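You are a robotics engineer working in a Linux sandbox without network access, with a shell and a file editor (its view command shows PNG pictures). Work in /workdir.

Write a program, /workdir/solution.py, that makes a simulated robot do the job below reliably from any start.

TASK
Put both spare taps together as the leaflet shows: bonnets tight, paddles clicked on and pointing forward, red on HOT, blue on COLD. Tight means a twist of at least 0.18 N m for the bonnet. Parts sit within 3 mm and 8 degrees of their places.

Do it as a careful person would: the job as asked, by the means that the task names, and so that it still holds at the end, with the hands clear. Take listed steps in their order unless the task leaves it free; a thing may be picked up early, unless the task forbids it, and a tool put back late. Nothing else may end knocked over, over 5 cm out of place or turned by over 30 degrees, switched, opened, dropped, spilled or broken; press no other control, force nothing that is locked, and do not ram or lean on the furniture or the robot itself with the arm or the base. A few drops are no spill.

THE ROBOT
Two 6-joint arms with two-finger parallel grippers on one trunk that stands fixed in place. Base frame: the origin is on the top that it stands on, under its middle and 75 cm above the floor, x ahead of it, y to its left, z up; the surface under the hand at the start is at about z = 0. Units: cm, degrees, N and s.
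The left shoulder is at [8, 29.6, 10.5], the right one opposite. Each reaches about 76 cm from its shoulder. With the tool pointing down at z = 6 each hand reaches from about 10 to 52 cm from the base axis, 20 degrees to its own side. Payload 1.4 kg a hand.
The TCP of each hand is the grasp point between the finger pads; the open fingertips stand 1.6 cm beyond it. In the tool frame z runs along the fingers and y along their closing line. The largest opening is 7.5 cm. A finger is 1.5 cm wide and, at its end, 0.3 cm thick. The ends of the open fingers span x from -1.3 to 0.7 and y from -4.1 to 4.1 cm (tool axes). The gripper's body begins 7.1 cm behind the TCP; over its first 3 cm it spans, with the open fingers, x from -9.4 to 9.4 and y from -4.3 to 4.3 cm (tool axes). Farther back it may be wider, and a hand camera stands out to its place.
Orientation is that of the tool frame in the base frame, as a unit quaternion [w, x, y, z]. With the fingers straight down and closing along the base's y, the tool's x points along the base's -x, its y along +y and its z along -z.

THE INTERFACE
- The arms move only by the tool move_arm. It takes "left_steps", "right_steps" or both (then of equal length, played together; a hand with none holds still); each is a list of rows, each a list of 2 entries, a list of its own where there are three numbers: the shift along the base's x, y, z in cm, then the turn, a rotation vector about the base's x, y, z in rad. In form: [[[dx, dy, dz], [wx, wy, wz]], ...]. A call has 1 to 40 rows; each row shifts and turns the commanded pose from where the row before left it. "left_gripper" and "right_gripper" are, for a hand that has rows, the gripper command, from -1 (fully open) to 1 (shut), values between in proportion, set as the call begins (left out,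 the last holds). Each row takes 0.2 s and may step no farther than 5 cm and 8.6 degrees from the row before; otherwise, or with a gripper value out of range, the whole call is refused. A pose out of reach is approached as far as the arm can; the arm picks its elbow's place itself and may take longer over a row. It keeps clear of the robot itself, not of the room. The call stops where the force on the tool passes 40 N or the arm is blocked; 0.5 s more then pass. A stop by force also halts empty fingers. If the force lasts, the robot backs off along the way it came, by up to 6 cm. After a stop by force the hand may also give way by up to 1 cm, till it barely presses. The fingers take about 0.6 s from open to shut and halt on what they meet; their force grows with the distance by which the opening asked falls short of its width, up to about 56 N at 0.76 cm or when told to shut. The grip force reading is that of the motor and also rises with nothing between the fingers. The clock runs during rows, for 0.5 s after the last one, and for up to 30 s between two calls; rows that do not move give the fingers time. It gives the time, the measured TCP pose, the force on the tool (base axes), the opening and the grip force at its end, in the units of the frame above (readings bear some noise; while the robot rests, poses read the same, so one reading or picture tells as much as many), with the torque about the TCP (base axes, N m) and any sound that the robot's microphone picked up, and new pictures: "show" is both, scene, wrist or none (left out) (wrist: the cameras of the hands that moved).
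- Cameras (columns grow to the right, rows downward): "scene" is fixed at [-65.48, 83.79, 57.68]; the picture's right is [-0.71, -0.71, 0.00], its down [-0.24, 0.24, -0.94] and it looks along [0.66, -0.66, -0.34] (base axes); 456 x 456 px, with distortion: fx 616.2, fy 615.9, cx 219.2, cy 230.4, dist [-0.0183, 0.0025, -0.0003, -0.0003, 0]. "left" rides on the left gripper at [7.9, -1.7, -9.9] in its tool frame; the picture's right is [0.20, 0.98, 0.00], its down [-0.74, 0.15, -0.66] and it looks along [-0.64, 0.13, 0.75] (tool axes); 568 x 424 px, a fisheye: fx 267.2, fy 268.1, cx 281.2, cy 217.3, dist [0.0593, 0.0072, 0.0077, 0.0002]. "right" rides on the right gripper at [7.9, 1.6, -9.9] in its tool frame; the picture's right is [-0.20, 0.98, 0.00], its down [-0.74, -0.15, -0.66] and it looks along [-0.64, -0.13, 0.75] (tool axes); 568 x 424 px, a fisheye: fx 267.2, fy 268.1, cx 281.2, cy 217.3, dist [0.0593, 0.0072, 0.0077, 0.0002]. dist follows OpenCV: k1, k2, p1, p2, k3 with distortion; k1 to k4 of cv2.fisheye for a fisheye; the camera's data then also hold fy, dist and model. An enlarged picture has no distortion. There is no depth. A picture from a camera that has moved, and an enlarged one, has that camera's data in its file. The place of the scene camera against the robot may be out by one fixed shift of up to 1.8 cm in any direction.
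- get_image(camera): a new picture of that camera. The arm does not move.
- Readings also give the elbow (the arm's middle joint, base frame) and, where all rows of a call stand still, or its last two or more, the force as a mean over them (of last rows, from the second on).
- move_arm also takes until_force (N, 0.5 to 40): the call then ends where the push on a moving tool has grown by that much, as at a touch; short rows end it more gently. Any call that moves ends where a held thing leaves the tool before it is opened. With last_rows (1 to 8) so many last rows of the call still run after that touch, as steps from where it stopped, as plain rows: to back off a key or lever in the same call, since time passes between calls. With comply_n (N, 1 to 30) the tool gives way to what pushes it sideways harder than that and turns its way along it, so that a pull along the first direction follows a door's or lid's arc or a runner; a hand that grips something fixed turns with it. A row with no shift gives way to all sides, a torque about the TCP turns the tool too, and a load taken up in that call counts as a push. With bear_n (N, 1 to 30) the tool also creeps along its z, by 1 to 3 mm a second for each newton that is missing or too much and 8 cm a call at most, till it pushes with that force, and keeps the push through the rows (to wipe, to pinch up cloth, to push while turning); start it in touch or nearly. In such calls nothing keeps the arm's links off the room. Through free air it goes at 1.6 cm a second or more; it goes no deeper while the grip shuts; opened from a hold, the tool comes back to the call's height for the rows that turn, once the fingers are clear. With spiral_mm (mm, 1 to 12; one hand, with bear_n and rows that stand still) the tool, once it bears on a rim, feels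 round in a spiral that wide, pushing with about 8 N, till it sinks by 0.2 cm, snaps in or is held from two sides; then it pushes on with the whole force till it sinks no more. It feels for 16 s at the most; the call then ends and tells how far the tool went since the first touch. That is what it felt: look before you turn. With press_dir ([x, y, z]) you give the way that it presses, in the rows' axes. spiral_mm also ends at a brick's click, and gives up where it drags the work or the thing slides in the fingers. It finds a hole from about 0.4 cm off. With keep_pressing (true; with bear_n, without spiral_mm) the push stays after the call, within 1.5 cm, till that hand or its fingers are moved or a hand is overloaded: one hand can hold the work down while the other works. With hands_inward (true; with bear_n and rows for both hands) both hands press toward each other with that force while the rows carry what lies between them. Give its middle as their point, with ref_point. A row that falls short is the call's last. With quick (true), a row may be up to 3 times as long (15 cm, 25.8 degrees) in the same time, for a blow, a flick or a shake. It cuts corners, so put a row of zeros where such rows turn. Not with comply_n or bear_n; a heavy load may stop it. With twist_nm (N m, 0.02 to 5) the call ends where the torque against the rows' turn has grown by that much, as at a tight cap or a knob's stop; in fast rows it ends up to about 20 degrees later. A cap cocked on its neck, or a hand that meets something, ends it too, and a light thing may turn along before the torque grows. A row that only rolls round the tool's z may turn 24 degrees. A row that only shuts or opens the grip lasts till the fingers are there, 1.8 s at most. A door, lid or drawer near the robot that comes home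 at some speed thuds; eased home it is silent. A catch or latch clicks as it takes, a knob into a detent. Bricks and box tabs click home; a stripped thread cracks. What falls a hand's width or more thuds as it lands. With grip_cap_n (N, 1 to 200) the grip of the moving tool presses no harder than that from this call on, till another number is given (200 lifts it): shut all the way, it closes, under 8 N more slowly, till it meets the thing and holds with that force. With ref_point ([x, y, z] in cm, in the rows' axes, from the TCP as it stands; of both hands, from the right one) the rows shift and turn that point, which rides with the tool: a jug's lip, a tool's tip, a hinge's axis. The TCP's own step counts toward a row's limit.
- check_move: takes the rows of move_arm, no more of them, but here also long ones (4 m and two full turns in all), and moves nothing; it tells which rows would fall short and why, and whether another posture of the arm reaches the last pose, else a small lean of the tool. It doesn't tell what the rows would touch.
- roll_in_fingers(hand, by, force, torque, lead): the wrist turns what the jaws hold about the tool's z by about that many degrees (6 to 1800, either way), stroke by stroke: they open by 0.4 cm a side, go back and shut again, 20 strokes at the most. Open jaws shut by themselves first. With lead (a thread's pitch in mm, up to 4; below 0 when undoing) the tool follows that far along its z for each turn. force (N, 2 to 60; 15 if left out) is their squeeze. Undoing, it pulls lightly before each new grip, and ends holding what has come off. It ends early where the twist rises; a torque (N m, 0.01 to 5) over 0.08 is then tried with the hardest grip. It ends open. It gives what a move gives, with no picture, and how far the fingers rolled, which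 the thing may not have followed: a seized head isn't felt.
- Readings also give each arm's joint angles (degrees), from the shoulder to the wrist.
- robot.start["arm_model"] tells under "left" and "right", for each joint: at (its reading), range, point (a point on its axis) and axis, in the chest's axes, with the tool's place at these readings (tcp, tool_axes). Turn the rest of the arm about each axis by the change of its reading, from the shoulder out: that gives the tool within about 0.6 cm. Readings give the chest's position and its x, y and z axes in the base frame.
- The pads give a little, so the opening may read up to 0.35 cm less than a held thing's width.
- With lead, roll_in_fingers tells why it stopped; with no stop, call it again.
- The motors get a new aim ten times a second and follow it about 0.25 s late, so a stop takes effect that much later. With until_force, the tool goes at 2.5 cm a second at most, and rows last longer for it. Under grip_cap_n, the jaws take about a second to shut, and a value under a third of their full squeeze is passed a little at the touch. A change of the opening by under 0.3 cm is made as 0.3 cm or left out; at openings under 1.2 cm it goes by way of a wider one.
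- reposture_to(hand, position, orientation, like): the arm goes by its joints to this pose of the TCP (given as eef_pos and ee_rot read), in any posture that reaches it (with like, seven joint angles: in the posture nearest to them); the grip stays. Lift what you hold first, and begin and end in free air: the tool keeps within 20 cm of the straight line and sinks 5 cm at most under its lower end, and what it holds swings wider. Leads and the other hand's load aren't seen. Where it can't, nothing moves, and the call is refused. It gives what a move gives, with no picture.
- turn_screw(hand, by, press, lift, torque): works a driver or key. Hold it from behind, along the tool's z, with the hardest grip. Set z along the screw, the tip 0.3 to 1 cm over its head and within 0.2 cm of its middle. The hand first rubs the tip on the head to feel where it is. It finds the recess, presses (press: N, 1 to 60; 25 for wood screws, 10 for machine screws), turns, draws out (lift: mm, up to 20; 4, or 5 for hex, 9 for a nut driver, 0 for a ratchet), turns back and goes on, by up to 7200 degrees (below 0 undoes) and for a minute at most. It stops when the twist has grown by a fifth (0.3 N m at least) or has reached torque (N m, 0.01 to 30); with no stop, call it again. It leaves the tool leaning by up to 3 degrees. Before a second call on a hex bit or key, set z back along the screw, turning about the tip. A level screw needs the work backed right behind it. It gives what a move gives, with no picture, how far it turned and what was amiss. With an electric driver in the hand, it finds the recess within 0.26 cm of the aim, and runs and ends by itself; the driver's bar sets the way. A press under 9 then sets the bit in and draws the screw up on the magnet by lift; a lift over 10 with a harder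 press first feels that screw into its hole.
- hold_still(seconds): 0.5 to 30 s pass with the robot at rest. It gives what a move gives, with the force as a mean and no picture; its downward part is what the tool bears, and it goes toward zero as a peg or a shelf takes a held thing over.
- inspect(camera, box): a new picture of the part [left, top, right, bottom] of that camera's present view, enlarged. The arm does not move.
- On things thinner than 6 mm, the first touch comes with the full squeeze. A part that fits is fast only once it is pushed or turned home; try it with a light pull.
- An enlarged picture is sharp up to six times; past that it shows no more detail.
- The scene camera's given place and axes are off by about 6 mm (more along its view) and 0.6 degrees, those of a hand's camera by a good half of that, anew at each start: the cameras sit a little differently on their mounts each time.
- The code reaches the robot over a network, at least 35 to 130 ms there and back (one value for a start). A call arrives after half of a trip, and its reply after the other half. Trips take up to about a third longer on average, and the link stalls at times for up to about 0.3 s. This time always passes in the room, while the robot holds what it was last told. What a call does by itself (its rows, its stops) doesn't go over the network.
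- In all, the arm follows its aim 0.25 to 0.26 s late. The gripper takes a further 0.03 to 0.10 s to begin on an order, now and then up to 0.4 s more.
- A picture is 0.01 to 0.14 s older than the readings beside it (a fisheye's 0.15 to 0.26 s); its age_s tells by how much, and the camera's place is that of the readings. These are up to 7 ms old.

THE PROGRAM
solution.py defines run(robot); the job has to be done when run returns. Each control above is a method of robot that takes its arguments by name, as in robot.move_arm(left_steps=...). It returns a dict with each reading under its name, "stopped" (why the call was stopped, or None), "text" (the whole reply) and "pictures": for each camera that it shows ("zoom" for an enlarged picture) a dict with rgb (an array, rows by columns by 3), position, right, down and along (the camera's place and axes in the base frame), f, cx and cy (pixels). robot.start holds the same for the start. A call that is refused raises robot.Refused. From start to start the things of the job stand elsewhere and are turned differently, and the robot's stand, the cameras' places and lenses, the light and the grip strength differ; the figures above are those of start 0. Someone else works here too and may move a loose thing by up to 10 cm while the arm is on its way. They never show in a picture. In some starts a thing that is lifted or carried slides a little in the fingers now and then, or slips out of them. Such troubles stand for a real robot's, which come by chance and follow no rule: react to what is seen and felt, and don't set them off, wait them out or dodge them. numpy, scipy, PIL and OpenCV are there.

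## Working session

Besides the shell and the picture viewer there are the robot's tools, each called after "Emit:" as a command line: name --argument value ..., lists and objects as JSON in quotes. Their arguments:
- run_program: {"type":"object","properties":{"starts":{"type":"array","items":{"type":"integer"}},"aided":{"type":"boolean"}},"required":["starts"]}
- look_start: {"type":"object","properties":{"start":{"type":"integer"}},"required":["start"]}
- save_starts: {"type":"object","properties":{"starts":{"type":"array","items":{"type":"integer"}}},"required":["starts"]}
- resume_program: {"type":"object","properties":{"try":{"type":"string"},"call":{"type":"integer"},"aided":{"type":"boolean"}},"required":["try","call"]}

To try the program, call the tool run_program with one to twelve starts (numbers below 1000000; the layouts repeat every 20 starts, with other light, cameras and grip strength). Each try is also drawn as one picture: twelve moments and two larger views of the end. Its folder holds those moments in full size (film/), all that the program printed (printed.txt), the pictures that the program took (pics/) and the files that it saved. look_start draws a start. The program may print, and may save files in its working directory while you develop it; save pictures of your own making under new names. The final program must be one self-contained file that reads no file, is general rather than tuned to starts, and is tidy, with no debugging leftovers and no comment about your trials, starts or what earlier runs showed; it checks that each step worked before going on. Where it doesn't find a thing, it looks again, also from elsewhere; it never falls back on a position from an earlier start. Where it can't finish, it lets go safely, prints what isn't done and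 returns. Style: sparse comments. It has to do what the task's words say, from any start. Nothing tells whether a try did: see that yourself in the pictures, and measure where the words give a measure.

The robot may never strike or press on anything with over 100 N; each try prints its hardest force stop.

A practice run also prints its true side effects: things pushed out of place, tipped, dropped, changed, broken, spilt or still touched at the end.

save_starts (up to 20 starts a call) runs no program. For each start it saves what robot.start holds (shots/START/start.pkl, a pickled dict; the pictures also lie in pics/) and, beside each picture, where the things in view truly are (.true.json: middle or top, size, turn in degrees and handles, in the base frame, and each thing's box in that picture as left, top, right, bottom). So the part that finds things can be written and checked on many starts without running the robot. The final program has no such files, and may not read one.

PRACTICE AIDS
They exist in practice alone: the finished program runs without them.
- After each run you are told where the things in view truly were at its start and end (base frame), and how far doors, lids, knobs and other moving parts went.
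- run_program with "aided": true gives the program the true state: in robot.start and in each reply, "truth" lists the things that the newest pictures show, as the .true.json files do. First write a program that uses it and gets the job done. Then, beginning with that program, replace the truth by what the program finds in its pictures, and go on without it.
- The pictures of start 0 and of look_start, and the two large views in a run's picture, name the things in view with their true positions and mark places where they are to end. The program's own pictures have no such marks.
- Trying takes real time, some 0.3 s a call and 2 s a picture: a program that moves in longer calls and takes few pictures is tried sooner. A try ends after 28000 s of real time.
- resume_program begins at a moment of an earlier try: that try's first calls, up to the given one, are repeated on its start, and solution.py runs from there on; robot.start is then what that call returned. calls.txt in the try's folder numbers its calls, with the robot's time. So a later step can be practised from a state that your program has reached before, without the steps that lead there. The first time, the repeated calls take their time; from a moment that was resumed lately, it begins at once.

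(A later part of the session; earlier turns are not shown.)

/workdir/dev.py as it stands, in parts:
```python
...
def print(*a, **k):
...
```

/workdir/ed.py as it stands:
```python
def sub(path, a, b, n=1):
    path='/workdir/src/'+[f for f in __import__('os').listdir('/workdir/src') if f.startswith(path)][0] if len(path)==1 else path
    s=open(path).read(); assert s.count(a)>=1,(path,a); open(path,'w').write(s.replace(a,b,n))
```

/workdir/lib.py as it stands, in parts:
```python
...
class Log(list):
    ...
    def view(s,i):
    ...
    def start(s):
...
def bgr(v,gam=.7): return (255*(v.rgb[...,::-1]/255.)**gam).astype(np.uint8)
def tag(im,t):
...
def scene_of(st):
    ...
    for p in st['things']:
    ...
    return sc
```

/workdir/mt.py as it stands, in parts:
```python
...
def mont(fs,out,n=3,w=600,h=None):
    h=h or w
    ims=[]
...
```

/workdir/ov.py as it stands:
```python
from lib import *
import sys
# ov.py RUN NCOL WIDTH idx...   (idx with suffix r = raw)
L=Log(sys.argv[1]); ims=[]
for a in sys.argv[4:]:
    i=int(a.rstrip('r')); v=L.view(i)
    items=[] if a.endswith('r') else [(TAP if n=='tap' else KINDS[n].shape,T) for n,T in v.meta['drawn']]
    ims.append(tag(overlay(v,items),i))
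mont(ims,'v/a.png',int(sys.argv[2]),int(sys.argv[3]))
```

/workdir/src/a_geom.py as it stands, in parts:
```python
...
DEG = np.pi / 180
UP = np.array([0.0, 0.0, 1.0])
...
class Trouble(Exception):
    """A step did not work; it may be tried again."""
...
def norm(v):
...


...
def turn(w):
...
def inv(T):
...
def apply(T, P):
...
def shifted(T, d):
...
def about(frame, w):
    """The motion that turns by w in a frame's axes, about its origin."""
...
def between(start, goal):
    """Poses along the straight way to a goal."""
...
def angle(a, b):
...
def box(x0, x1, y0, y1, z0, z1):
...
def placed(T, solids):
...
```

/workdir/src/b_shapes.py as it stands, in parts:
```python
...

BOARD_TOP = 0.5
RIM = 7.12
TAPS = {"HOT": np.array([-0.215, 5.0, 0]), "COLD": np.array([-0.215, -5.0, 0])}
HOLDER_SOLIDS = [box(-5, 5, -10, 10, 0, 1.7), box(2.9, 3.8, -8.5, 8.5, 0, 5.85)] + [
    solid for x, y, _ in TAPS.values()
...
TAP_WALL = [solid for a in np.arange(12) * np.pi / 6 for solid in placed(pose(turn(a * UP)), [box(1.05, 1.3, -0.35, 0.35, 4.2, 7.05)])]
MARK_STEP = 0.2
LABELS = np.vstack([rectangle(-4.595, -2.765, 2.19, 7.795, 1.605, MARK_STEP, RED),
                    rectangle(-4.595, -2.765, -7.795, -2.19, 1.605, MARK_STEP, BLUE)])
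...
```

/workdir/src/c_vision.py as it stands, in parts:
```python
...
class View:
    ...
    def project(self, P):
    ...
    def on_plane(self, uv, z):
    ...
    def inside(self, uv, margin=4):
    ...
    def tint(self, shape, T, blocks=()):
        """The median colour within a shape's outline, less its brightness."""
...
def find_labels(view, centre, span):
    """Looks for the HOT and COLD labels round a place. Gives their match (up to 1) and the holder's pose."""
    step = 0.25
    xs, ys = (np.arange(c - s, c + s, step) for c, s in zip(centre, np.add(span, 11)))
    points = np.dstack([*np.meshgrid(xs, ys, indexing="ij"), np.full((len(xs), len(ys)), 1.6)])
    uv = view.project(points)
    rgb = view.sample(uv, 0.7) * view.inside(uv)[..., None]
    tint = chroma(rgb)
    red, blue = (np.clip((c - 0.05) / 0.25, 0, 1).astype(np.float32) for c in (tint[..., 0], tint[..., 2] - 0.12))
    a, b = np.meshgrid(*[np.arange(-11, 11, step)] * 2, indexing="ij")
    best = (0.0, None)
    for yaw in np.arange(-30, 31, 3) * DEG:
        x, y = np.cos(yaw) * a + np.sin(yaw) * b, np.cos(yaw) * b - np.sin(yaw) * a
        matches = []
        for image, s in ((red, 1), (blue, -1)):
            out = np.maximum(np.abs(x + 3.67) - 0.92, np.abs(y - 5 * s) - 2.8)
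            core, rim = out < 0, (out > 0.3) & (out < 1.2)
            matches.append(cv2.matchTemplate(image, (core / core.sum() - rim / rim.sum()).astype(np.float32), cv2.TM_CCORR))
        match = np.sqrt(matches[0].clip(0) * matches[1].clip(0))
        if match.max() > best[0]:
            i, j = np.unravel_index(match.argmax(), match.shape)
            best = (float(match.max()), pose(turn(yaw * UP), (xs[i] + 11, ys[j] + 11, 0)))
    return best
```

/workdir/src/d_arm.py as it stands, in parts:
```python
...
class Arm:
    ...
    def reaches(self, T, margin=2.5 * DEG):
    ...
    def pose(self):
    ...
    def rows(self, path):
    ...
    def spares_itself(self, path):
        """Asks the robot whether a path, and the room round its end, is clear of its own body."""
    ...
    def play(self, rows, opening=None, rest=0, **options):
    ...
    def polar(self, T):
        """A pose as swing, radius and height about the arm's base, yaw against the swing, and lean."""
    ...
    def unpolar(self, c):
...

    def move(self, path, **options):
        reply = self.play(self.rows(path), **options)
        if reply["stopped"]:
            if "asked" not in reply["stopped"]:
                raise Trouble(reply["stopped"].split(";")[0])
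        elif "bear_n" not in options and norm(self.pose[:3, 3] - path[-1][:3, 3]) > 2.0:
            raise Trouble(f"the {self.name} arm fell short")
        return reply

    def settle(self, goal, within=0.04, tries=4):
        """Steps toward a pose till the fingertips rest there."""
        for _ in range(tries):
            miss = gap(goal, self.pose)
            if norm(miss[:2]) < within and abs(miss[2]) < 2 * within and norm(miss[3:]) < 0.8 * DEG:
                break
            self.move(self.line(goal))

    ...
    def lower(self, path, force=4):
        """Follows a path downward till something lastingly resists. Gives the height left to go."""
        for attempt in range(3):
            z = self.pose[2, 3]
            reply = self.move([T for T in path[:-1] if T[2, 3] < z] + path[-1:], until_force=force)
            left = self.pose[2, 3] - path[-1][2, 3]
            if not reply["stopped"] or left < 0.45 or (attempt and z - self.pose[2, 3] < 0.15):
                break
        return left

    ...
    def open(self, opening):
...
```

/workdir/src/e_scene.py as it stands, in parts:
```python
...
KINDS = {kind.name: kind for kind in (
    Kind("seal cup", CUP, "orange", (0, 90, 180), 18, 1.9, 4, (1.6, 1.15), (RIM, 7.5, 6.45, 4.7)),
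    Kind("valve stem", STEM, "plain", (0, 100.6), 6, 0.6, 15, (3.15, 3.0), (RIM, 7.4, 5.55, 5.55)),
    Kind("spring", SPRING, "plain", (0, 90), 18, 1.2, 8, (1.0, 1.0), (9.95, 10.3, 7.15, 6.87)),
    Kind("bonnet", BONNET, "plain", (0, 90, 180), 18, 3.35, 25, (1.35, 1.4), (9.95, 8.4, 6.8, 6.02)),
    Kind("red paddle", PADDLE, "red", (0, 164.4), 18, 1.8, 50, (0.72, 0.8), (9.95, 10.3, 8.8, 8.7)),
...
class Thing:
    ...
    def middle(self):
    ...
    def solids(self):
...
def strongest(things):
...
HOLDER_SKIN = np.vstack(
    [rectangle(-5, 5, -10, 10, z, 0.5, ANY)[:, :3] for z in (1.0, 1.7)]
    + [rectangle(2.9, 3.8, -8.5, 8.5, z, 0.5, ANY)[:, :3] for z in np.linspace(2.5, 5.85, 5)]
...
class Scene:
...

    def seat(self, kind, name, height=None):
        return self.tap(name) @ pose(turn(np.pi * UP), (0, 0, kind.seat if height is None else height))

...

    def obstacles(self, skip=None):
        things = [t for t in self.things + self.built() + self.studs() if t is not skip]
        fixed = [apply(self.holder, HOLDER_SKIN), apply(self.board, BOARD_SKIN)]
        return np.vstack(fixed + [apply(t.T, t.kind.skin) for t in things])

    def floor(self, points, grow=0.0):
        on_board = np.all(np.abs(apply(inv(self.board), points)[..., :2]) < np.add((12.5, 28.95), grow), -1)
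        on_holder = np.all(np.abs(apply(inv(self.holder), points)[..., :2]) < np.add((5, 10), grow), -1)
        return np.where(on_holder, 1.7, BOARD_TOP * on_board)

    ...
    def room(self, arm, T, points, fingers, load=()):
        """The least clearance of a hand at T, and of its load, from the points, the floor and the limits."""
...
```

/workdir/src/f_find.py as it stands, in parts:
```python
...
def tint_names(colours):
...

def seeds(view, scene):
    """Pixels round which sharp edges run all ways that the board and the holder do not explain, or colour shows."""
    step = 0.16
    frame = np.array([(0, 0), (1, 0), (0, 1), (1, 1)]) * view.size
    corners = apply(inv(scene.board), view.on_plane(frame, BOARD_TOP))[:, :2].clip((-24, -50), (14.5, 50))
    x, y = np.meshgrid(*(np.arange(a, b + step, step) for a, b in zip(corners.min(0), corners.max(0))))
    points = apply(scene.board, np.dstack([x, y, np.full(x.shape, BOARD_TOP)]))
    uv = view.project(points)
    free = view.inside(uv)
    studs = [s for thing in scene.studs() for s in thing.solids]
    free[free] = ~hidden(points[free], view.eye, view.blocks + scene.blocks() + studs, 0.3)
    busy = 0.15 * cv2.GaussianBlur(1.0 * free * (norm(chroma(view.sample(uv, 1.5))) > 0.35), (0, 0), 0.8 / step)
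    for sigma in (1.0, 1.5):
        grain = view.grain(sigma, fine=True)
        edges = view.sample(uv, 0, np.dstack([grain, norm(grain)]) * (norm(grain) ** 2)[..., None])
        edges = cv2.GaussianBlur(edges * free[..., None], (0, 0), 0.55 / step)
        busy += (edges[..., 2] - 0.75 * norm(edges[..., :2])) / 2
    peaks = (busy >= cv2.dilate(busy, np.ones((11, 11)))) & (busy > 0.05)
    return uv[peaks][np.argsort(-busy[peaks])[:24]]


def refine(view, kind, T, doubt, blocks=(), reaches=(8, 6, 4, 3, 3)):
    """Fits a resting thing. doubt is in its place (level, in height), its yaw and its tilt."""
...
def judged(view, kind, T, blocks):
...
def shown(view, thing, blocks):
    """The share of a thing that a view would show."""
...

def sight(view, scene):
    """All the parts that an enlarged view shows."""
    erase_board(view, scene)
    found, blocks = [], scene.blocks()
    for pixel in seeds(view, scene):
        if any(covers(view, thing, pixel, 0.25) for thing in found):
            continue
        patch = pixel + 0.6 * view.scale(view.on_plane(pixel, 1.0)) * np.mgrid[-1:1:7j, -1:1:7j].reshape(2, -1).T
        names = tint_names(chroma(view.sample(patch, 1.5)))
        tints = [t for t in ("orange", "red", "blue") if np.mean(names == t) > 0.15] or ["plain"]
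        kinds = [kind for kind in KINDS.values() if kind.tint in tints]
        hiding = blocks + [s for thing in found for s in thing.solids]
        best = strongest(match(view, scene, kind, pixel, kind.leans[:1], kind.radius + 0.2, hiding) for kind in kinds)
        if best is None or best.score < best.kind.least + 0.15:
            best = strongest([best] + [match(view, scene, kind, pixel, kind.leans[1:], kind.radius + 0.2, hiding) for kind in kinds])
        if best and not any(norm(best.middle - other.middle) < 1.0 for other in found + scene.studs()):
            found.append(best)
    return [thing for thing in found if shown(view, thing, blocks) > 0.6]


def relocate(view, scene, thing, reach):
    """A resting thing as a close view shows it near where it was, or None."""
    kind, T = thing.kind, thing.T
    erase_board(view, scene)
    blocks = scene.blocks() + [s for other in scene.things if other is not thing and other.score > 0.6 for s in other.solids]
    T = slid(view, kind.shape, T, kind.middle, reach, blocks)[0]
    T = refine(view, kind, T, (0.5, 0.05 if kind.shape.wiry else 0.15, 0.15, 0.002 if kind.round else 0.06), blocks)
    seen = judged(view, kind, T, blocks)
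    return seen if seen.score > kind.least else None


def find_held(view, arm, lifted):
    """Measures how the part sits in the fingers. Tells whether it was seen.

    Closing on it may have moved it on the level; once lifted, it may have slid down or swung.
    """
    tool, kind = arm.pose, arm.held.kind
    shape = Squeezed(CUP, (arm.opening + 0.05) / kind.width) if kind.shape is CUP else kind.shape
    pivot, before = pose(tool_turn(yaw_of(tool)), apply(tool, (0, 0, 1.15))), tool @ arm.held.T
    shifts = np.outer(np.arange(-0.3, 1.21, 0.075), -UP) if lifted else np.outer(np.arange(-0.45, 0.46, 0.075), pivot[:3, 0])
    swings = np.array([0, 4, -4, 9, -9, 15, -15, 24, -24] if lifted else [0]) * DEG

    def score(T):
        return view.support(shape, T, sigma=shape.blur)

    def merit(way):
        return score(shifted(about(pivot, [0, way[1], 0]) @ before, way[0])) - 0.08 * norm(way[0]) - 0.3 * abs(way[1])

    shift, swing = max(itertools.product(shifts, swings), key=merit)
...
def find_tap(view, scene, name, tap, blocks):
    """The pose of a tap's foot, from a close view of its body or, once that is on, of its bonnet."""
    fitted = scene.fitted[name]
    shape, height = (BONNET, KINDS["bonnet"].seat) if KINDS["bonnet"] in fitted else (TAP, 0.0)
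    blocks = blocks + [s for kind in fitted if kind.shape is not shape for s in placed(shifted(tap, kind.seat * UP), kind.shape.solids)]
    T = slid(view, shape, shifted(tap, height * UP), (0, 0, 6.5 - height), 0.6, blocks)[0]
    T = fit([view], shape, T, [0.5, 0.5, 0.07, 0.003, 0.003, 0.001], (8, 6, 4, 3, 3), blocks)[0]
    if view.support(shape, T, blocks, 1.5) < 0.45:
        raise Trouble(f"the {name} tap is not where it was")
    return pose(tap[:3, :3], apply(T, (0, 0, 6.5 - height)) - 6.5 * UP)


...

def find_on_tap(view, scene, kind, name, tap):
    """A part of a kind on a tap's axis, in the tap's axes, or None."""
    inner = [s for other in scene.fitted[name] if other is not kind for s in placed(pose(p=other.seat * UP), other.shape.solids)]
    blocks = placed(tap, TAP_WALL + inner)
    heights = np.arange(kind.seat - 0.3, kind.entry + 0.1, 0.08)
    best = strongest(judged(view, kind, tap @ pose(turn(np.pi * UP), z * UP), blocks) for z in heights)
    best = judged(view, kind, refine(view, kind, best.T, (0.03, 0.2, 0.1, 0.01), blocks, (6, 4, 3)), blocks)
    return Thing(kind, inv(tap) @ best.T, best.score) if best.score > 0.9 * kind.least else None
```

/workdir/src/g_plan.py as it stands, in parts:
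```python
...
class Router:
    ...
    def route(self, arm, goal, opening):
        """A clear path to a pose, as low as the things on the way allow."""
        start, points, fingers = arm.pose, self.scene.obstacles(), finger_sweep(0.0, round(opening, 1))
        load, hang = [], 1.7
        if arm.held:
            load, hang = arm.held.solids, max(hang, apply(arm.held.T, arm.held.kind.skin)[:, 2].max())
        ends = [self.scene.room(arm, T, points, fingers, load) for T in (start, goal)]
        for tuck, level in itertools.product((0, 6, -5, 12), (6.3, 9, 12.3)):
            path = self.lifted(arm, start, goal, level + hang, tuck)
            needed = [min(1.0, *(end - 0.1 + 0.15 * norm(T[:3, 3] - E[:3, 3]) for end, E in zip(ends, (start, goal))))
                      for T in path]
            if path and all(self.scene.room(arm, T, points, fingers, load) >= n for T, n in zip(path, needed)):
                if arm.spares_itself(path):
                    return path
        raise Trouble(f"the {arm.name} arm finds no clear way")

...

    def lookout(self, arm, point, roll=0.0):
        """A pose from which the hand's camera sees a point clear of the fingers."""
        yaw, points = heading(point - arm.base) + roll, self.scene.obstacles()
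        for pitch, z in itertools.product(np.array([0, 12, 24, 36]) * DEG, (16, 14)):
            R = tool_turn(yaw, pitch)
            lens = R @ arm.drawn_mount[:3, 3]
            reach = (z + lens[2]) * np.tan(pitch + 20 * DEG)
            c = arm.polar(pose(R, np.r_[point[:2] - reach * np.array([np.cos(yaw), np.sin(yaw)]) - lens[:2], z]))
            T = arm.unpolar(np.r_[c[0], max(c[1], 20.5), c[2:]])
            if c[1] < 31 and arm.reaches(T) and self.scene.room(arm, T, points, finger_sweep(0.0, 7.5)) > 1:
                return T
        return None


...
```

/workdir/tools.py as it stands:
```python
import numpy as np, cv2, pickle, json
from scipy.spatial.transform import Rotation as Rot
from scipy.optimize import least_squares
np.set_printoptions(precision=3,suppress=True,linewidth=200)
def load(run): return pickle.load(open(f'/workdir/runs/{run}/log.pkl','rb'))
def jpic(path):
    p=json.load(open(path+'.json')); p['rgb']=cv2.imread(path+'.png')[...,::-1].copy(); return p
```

```bash
cd /workdir && python3 - <<'E'
from lib import *
L=Log('017_start117'); last=None
for i,(n,k,r) in enumerate(L):
    for t in r.get('truth') or []:
        if t['name']=='bonnet' and i>395 and abs(t['centre'][1]+13)>1 and t['centre']!=last: print(i,t['centre'],t['tilt'],t['yaw']); last=t['centre']
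E
grep -n "sight.*bonnet\|map bonnet" runs/017_start117/trace.txt | cut -c1-150; ls runs/017_start117 | head -30; ls runs/017_start117/film
```

```text
396 [30.0, 7.0, 1.8] 0 -90.0
396 [30.1, -21.9, 1.8] 0 -111.0
397 [30.0, 7.0, 1.8] 0 -90.0
397 [30.1, -21.9, 1.8] 0 -111.0
398 [30.0, 7.0, 1.8] 0 -90.0
398 [30.1, -21.9, 1.8] 0 -111.0
399 [30.0, 7.0, 1.8] 0 -90.0
399 [30.0, -21.9, 6.2] 0 -111.0
400 [30.0, 7.0, 1.8] 0 -90.0
400 [23.5, -20.1, 2.2] 90 -123.0
401 [30.0, 7.0, 1.8] 0 -90.0
401 [23.5, -20.1, 2.2] 90 -123.0
402 [30.0, 7.0, 1.8] 0 -90.0
402 [23.5, -20.1, 2.2] 90 -123.0
403 [30.0, 7.0, 1.8] 0 -90.0
403 [23.5, -20.1, 2.2] 90 -123.0
404 [30.0, 7.0, 1.8] 0 -90.0
404 [23.5, -20.1, 2.2] 90 -123.0
405 [30.0, 7.0, 1.8] 0 -90.0
405 [23.5, -20.1, 2.2] 90 -123.0
406 [30.0, 7.0, 1.8] 0 -90.0
406 [23.5, -20.1, 2.2] 90 -123.0
407 [30.0, 7.0, 1.8] 0 -90.0
407 [23.5, -20.1, 2.2] 90 -123.0
408 [30.0, 7.0, 1.8] 0 -90.0
408 [23.5, -20.1, 2.2] 90 -123.0
409 [30.0, 7.0, 1.8] 0 -90.0
409 [23.5, -20.1, 2.2] 90 -123.0
410 [30.0, 7.0, 1.8] 0 -90.0
410 [23.5, -20.1, 2.2] 90 -123.0
411 [30.0, 7.0, 1.8] 0 -90.0
411 [23.5, -20.1, 2.2] 90 -123.0
412 [30.1, 7.2, 1.8] 0 -91.0
412 [23.5, -20.1, 2.2] 90 -123.0
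413 [30.1, 7.2, 1.8] 0 -91.0
413 [23.5, -20.1, 2.2] 90 -123.0
414 [30.1, 7.2, 6.1] 0 -91.0
414 [23.5, -20.1, 2.2] 90 -123.0
12:[29 c29 38s]   sight 29 seal cup 0.86; seal cup 0.85; bonnet 0.85
15:[34 c34 45s]   sight 34 bonnet 0.87; blue paddle 0.77; valve stem 0.81; spring 0.48
19:[41 c41 54s]   sight 41 red paddle 0.86; bonnet 0.85
22:[45 c45 57s]   sight 45 red paddle 0.84; spring 0.67; bonnet 0.88
24:[48 c48 61s]   sight 48 red paddle 0.78; valve stem 0.83; bonnet 0.85; spring 0.65
26:[51 c51 64s]   sight 51 spring 0.62; red paddle 0.82; bonnet 0.85
28:[52 c52 64s]   map bonnet [29.85  6.83  1.87] lean 0 yaw 0 sc 0.85 trust 119
34:[52 c52 64s]   map bonnet [ 30.02 -21.96   1.73] lean 0 yaw 0 sc 0.88 trust 296
157:[221 c221 227s]   map bonnet [29.85  6.83  1.87] lean 0 yaw 0 sc 0.85 trust 119
159:[221 c221 227s]   map bonnet [ 30.02 -21.96   1.73] lean 0 yaw 0 sc 0.88 trust 296
175:[246 c246 248s]   sight 246 spring 0.29; bonnet 0.83
176:[247 c247 248s]   sight 247 valve stem 0.79; blue paddle 0.82; bonnet 0.86; spring 0.63
178:[247 c247 248s]   map bonnet [ 30.02 -21.96   1.73] lean 0 yaw 0 sc 0.88 trust 296
182:[247 c247 248s]   map bonnet [ 6.81 21.09  1.69] lean 90 yaw -90 sc 0.83 trust 23
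185:[247 c247 248s]   map bonnet [29.85  6.83  1.87] lean 0 yaw 0 sc 0.85 trust 192
270:[392 c392 416s]   sight 392 bonnet 0.89
286:[406 c406 438s]   sight 406 bonnet 0.94
calls.txt
ck125.pkl
ck193.pkl
ck22.pkl
ck327.pkl
ck355.pkl
ck387.pkl
ck430.pkl
ck489.pkl
ck52.pkl
ck79.pkl
film
film.png
log.pkl
pics
printed.txt
solution.py
trace.txt
00_0s.png
01_29s.png
02_61s.png
03_91s.png
04_118s.png
05_147s.png
06_194s.png
07_248s.png
08_308s.png
09_381s.png
10_496s.png
11_611s.png
```

```bash
cd /workdir && rm -f v/a.png; timeout 100 python3 ov.py 017_start117 2 600 246 246r
```

```text
(no output)
```

View /workdir/v/a.png

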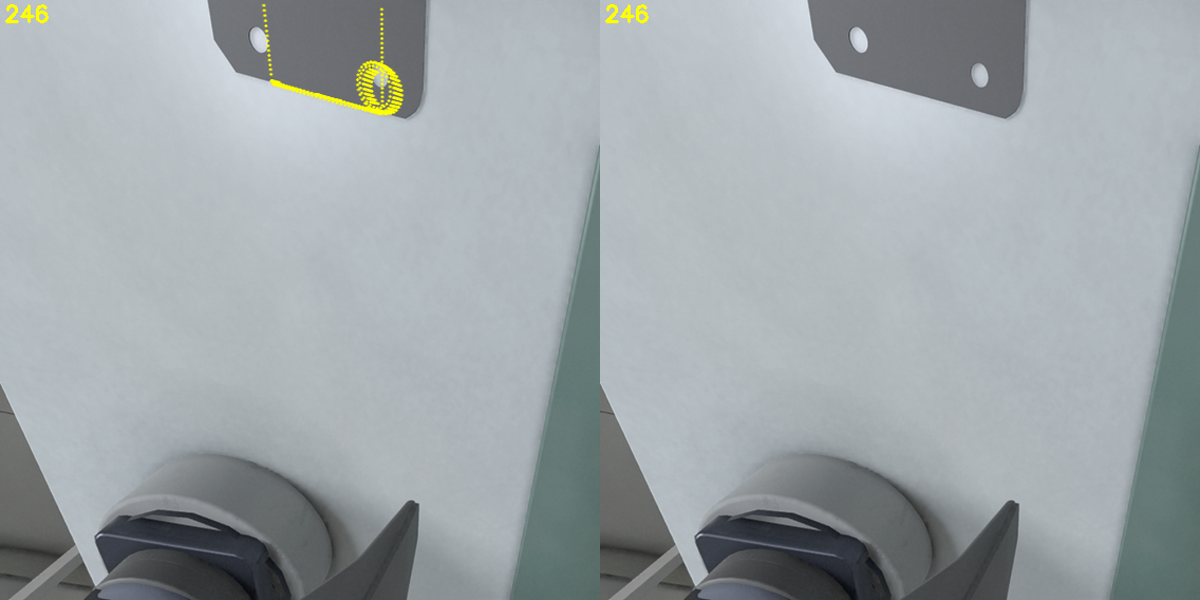

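```bash
cd /workdir && python3 - <<'E'
from lib import *
for run in ('017_start103','017_start117'):
    L=Log(run); last={}
    for i,(n,k,r) in enumerate(L):
        for t in r.get('truth') or []:
            c=t['centre']
            if t['name'] in KINDS and abs(c[0]-28.3)<1 and min(abs(c[1]+3),abs(c[1]+13))<1 and c[2]<{'seal cup':7.5,'valve stem':8,'spring':7.8,'bonnet':8.3}[t['name']]:
                key=(t['name'],c[1]>-8); val=(tuple(c),t['tilt'])
                if last.get(key)!=val and t['name']!='bonnet': print(run[-3:],i,t['name'],val)
                last[key]=val
E
grep -n "on_tap" runs/017_start1*/trace.txt | cut -c1-150
```

```text
103 93 seal cup ((28.4, -12.9, 7.4), 28)
103 333 seal cup ((28.4, -12.9, 7.4), 27)
103 351 seal cup ((28.3, -3.0, 5.7), 0)
103 371 seal cup ((28.2, -13.0, 5.7), 0)
103 389 seal cup ((28.3, -13.0, 5.7), 0)
103 389 valve stem ((28.2, -13.0, 7.7), 1)
103 390 valve stem ((28.2, -13.0, 7.7), 0)
103 442 valve stem ((28.2, -3.0, 7.7), 0)
103 470 valve stem ((28.3, -13.1, 7.7), 0)
103 471 spring ((28.2, -13.1, 7.7), 0)
103 507 valve stem ((28.2, -3.0, 7.6), 0)
103 508 valve stem ((28.2, -3.0, 7.7), 0)
103 524 valve stem ((28.2, -3.0, 7.6), 0)
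103 526 valve stem ((28.2, -3.0, 7.7), 0)
103 541 valve stem ((28.2, -3.0, 7.6), 0)
103 542 valve stem ((28.2, -3.0, 7.7), 0)
117 123 seal cup ((28.3, -3.0, 5.7), 0)
117 150 seal cup ((28.4, -13.0, 5.7), 0)
117 151 seal cup ((28.3, -13.0, 5.7), 0)
117 161 seal cup ((28.3, -13.0, 5.7), 1)
117 164 seal cup ((28.3, -13.0, 5.7), 0)
117 175 seal cup ((28.3, -13.0, 5.7), 1)
117 176 seal cup ((28.3, -13.0, 5.7), 3)
117 177 seal cup ((28.3, -13.0, 5.7), 4)
117 178 seal cup ((28.3, -13.0, 5.7), 0)
117 190 valve stem ((28.2, -13.0, 7.7), 0)
117 296 seal cup ((28.3, -3.0, 5.7), 1)
117 297 seal cup ((28.3, -3.0, 5.7), 2)
117 298 seal cup ((28.3, -3.0, 5.7), 0)
117 324 valve stem ((28.3, -3.1, 7.7), 2)
117 324 seal cup ((28.3, -3.0, 5.7), 2)
117 325 valve stem ((28.3, -3.0, 7.7), 0)
117 325 seal cup ((28.3, -3.0, 5.7), 0)
117 352 seal cup ((28.3, -13.0, 5.7), 1)
117 352 valve stem ((28.2, -13.1, 7.7), 1)
117 353 seal cup ((28.3, -13.0, 5.7), 0)
117 353 valve stem ((28.3, -13.1, 7.7), 0)
117 353 spring ((28.2, -13.1, 7.7), 0)
117 384 valve stem ((28.2, -3.0, 7.7), 2)
117 384 spring ((28.2, -2.8, 7.6), 2)
117 384 seal cup ((28.3, -3.0, 5.7), 2)
117 385 valve stem ((28.3, -3.0, 7.7), 0)
117 385 spring ((28.2, -2.9, 7.7), 0)
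117 385 seal cup ((28.3, -3.0, 5.7), 0)
117 440 valve stem ((28.2, -13.1, 7.7), 0)
117 449 valve stem ((28.3, -3.1, 7.7), 0)
117 456 valve stem ((28.3, -3.0, 7.7), 0)
117 463 valve stem ((28.3, -3.1, 7.7), 0)
117 470 valve stem ((28.3, -3.0, 7.7), 0)
117 479 spring ((28.2, -13.1, 7.6), 0)
runs/017_start103/trace.txt:78:[95 c95 119s]   on_tap 95 None
runs/017_start103/trace.txt:354:[353 c353 499s]   on_tap 353 (array([ 0.02, -0.01,  4.69]), np.float64(0.89), 'yaw', np.float64(-0.0))
runs/017_start103/trace.txt:378:[392 c392 536s]   on_tap 392 (array([ 0.01, -0.03,  5.41]), np.float64(0.82), 'yaw', np.float64(-0.0))
runs/017_start103/trace.txt:418:[445 c445 619s]   on_tap 445 None
runs/017_start103/trace.txt:447:[473 c473 663s]   on_tap 473 (array([ 0.02, -0.01,  6.8 ]), np.float64(0.64), 'yaw', np.float64(-0.0))
runs/017_start117/trace.txt:58:[79 c79 97s]   on_tap 79 None
runs/017_start117/trace.txt:97:[125 c125 148s]   on_tap 125 (array([-0.  ,  0.03,  4.82]), np.float64(0.82), 'yaw', np.float64(-0.0))
runs/017_start117/trace.txt:144:[193 c193 209s]   on_tap 193 (array([ 0.05, -0.08,  5.76]), np.float64(0.61), 'yaw', np.float64(0.0))
runs/017_start117/trace.txt:227:[327 c327 330s]   on_tap 327 (array([-0.02,  0.  ,  5.36]), np.float64(0.8), 'yaw', np.float64(-0.0))
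runs/017_start117/trace.txt:245:[355 c355 364s]   on_tap 355 (array([0.  , 0.  , 6.91]), np.float64(0.36), 'yaw', np.float64(0.0))
runs/017_start117/trace.txt:266:[387 c387 406s]   on_tap 387 (array([0.01, 0.  , 7.03]), np.float64(0.53), 'yaw', np.float64(0.0))
runs/017_start117/trace.txt:303:[430 c430 465s]   on_tap 430 (array([-0.02,  0.01,  6.94]), np.float64(0.8), 'yaw', np.float64(0.0))
```

```bash
cd /workdir && rm -f v/a.png; timeout 100 python3 - <<'E'
from lib import *
ims=[]
for run,idx in (('017_start103',(95,445,392,473)),('017_start117',(79,193,355,430))):
    L=Log(run)
    for i in idx: ims.append(tag(bgr(L.view(i)),i))
mont(ims,'v/a.png',4,380)
E
```

```text
(no output)
```

View /workdir/v/a.png

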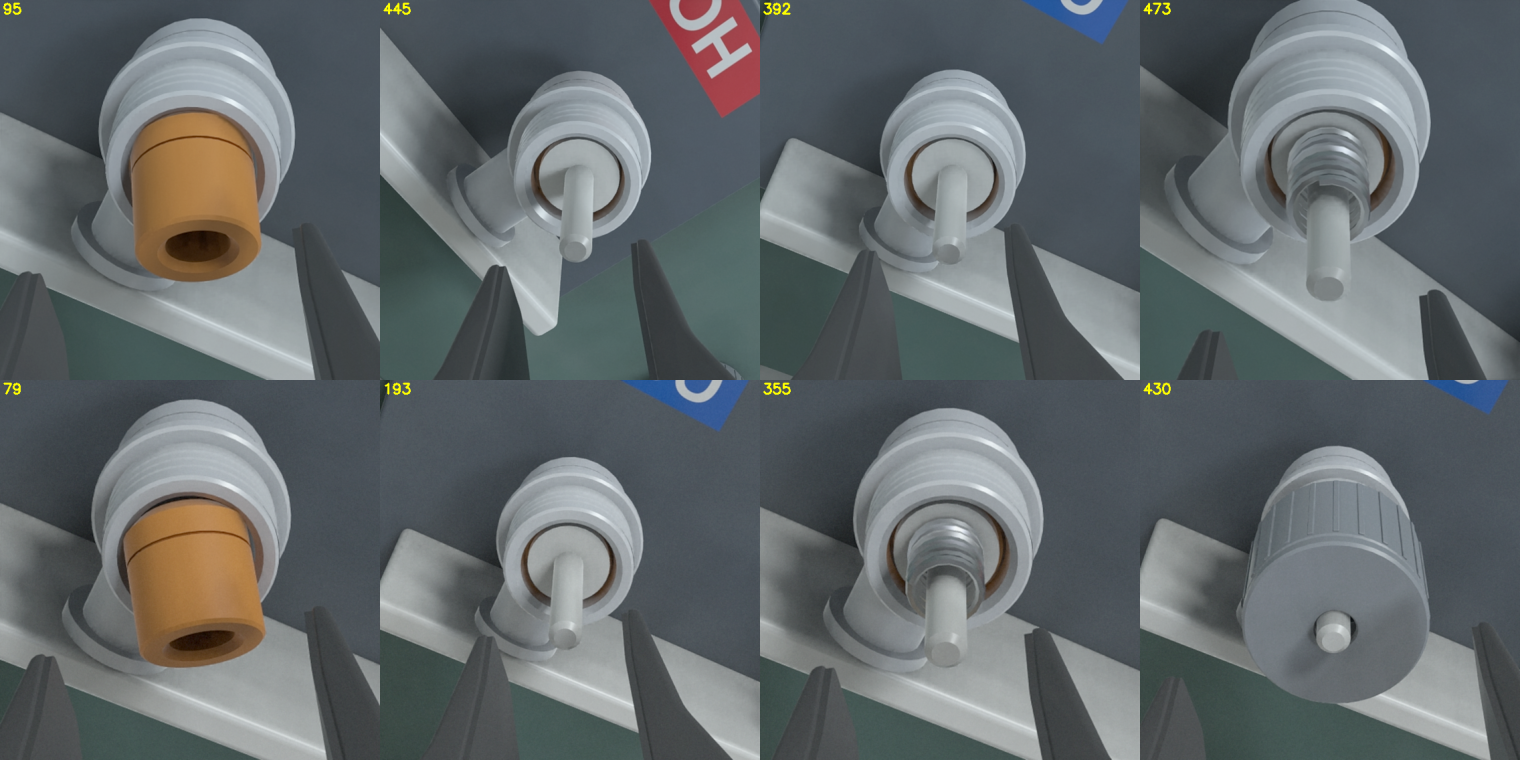

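```bash
cd /workdir && python3 - <<'E'
from ed import sub
# ---- shapes / scene
sub('b','BOARD_TOP = 0.5\n','BOARD_TOP, PLATE_TOP = 0.5, 1.6\n')
sub('b','box(-5, 5, -10, 10, 0, 1.7)','box(-5, 5, -10, 10, 0, PLATE_TOP - 0.08)')
sub('b',', 1.605, MARK_STEP',', PLATE_TOP, MARK_STEP',2)
sub('c','np.full((len(xs), len(ys)), 1.6)','np.full((len(xs), len(ys)), PLATE_TOP)')
sub('e','for z in (1.0, 1.7)]','for z in (1.0, PLATE_TOP)]')
sub('e','np.where(on_holder, 1.7, ','np.where(on_holder, PLATE_TOP, ')
sub('e','''    def seat(self, kind, name, height=None):''','''    def on_robot(self, points):
        """Which points of the table lie under the trunk or the arms' feet."""
        x, y = points[..., 0], np.abs(points[..., 1])
        return (x < 6.5) | ((x < 10.8) & (np.abs(y - 30) < 11))

    def seat(self, kind, name, height=None):''')
sub('e','(1.6, 1.15), (RIM, 7.5, 6.45, 4.7)','(1.6, 1.15), (RIM, 7.5, 6.3, 4.7)')
# ---- arm
sub('d','''    def move(self, path, **options):
        reply = self.play(self.rows(path), **options)''','''    def move(self, path, rest=1, **options):
        reply = self.play(self.rows(path), rest=rest, **options)''')
sub('d','def settle(self, goal, within=0.04, tries=4):','def settle(self, goal, within=0.07):')
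sub('d','for _ in range(tries):','for _ in range(2):')
sub('d','+ path[-1:], until_force=force)','+ path[-1:], rest=0, until_force=force)')
# ---- finding
s=open('src/f_find.py').read()
s=s.replace('''def seeds(view, scene):
    """Pixels round which sharp edges run all ways that the board and the holder do not explain, or colour shows."""''','''def seeds(view, scene, blocks):
    """Pixels round which sharp edges run all ways that the board does not explain, or colour shows."""''')
s=s.replace('''    points = apply(scene.board, np.dstack([x, y, np.full(x.shape, BOARD_TOP)]))
    uv = view.project(points)
    free = view.inside(uv)
''','''    points = apply(scene.board, np.dstack([x, y, np.full(x.shape, BOARD_TOP)]))
    uv = view.project(points)
    free = view.inside(uv) & ~scene.on_robot(points)
''')
s=s.replace('view.blocks + scene.blocks() + studs, 0.3)','view.blocks + blocks + studs, 0.3)')
s=s.replace('''def sight(view, scene):
    """All the parts that an enlarged view shows."""''','''def sight(view, scene, wanted=None):
    """All the parts that an enlarged view shows. A wanted kind is looked for on the holder's plate as well."""''')
s=s.replace('for pixel in seeds(view, scene):','for pixel in seeds(view, scene, blocks[1:] if wanted else blocks):')
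s=s.replace('''        kinds = [kind for kind in KINDS.values() if kind.tint in tints]
''','''        kinds = [kind for kind in KINDS.values() if kind.tint in tints]
        if wanted and scene.floor(view.on_plane(pixel, PLATE_TOP), 0.5) == PLATE_TOP:
            kinds = [wanted]
''')
s=s.replace('''if shown(view, thing, blocks) > 0.6]''','''if shown(view, thing, blocks) > 0.6 and not scene.on_robot(thing.middle)]''')
s=s.replace('return seen if seen.score > kind.least else None','return seen if seen.score > 0.75 * kind.least else None')
s=s.replace('np.arange(-0.3, 1.21, 0.075)','np.arange(-1.2, 1.21, 0.075)').replace('[0, 4, -4, 9, -9, 15, -15, 24, -24]','[0, 4, -4, 9, -9, 15, -15, 22, -22, 30, -30, 39, -39]')
s=s.replace('''    """The pose of a tap's foot, from a close view of its body or, once that is on, of its bonnet."""''','''    """The pose of a tap's foot, from a close view of its body or, once that is on, of its bonnet; or None."""''')
s=s.replace('''        raise Trouble(f"the {name} tap is not where it was")
''','''        return None
''')
a=s.index('def find_on_tap')
s=s[:a]+'''def find_on_tap(view, scene, kind, name, tap):
    """A part of a kind that sits on a tap, upright or askew, or None."""
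    blocks = scene.mouth(name, tap)
    askew = [turn(a * UP) @ [t * DEG, 0, 0] for a in np.arange(8) * np.pi / 4 for t in (13, 26, 39)]
    for tilts, step, level in (([np.zeros(3)], 0.08, 0.05 if kind.round else 0.2), (askew, 0.2, 0.2)):
        feet = [tap @ pose(turn(np.pi * UP), z * UP) for z in np.arange(kind.seat - 0.2, kind.entry + 0.1, step)]
        poses = [about(shifted(T, kind.middle[2] * UP), tilt) @ T for T in feet for tilt in tilts]
        T = strongest(judged(view, kind, T, blocks) for T in poses).T
        seen = judged(view, kind, refine(view, kind, T, (level, 0.2, 0.15, level / 2), blocks, (12, 8, 6, 4, 3)), blocks)
        if seen.score > kind.least and tint_names(view.tint(kind.shape, seen.T, blocks)) == kind.tint:
            return seen
    return None
'''
open('src/f_find.py','w').write(s)
sub('e','''    def obstacles(self, skip=None):''','''    def mouth(self, name, tap):
        """A tap's open body and what is fitted to it, as solids."""
        parts = [placed(shifted(tap, kind.seat * UP), kind.shape.solids) for kind in self.fitted[name]]
        return sum(parts, placed(tap, TAP_WALL))

    def obstacles(self, skip=None):''')
# ---- router
s=open('src/g_plan.py').read()
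a=s.index('        for tuck, level in'); b=s.index('    def lookout')
s=s[:a]+'''        for margin, tuck, level in itertools.product((1.0, 0.3), (0, 6, -5, 12), (6.3, 9, 12.3)):
            path = self.lifted(arm, start, goal, level + hang, tuck)
            needed = [min(margin, *(end - 0.1 + 0.15 * margin * norm(T[:2, 3] - E[:2, 3]) for end, E in zip(ends, (start, goal))))
                      for T in path]
            if path and all(self.scene.room(arm, T, points, fingers, load) >= n for T, n in zip(path, needed)):
                if arm.spares_itself(path):
                    return path
        raise Trouble(f"the {arm.name} arm finds no clear way")

    def lifted(self, arm, start, goal, z, tuck):
        """The arc between two poses, raised toward a height as far as the arm reaches, and tucked in halfway."""
        arc, path = [start] + arm.arc(start, goal), []
        if norm(goal[:2, 3] - start[:2, 3]) < 2.5 and not tuck:
            z = 0.0
        for i, T in enumerate(arc):
            bulge = np.sin(np.pi * i / (len(arc) - 1)) ** 2
            T = arm.unpolar(arm.polar(T) - bulge * np.r_[0, tuck, 0, 0, 0, 8 * DEG * (tuck > 0), 0])
            rises = np.r_[np.arange(z - T[2, 3], 0, -0.8), 0, -0.4, -1, -2]
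            T = next((U for U in (shifted(T, d * UP) for d in rises) if arm.reaches(U, DEG)), None)
            if T is None:
                return []
            path.append(T)
        return between(start, path[0]) + path[1:] + between(path[-1], goal)

'''+s[b:]
open('src/g_plan.py','w').write(s)
E
cat > t31.py <<'E'
from lib import *
import time
np.set_printoptions(precision=2,suppress=True,linewidth=200)
KS=list(KINDS.values()); ims=[]
for run,idx in (('017_start103',((95,0),(353,0),(445,1),(392,1),(473,2))),('017_start117',((79,0),(125,0),(193,1),(327,1),(355,2),(387,2),(430,3)))):
    L=Log(run)
    for i,k in idx:
        v=L.view(i); sc=scene_of(v.meta['state']); name=min(TAPS,key=lambda n:norm((sc.tap(n)-v.tool)[:2,3])); o=f'{i} '
        for kk in (k,k+1):
            if kk>3: continue
            sc.fitted[name]=KS[:kk]; K=KS[kk]; t0=time.time()
            tap=find_tap(v,sc,name,sc.tap(name),placed(shifted(sc.tap(name),K.release*UP),K.shape.solids))
            o+='| %s tap %s '%(K.name,tap is not None); tap=sc.tap(name) if tap is None else tap
            s=find_on_tap(v,sc,K,name,tap)
            o+=('None' if s is None else '%s lean %.0f sc %.2f'%((inv(tap)@s.T)[:3,3],angle(s.T[:3,2],UP)/DEG,s.score))+' %.1fs '%(time.time()-t0)
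        print(o)
E
timeout 500 python3 t31.py
```

```text
95 | seal cup tap True [-0.15 -0.15  6.46] lean 28 sc 0.86 1.8s | valve stem tap True None 1.5s 
353 | seal cup tap True [0.01 0.01 4.65] lean 0 sc 0.89 0.4s | valve stem tap True None 1.5s 
445 | valve stem tap True [-0.03  0.02  5.54] lean 1 sc 0.85 0.3s | spring tap True [0.43 0.08 6.93] lean 36 sc 0.38 1.6s 
392 | valve stem tap True [-0.02  0.02  5.53] lean 1 sc 0.84 0.3s | spring tap True [ 0.39 -0.27  6.87] lean 37 sc 0.30 1.6s 
473 | spring tap True [ 0.   -0.04  6.75] lean 1 sc 0.67 0.4s | bonnet tap True None 3.1s 
79 | seal cup tap True [-0.22 -0.23  6.62] lean 38 sc 0.81 1.7s | valve stem tap True None 1.3s 
125 | seal cup tap True [-0.01  0.04  4.72] lean 1 sc 0.82 0.3s | valve stem tap True None 1.4s 
193 | valve stem tap True [-0.01 -0.01  5.58] lean 1 sc 0.81 0.3s | spring tap True [ 0.3  -0.44  6.91] lean 43 sc 0.29 1.7s 
327 | valve stem tap True [-0.04 -0.07  5.63] lean 2 sc 0.83 0.3s | spring tap True [-0.26  0.39  6.86] lean 39 sc 0.36 1.7s 
355 | spring tap True [ 0.   -0.03  6.75] lean 0 sc 0.63 0.4s | bonnet tap True None 3.1s 
387 | spring tap True [-0.01  0.02  6.73] lean 1 sc 0.74 0.4s | bonnet tap True None 2.6s 
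430 | bonnet tap True [-0.03 -0.01  6.96] lean 0 sc 0.87 0.4s 
```

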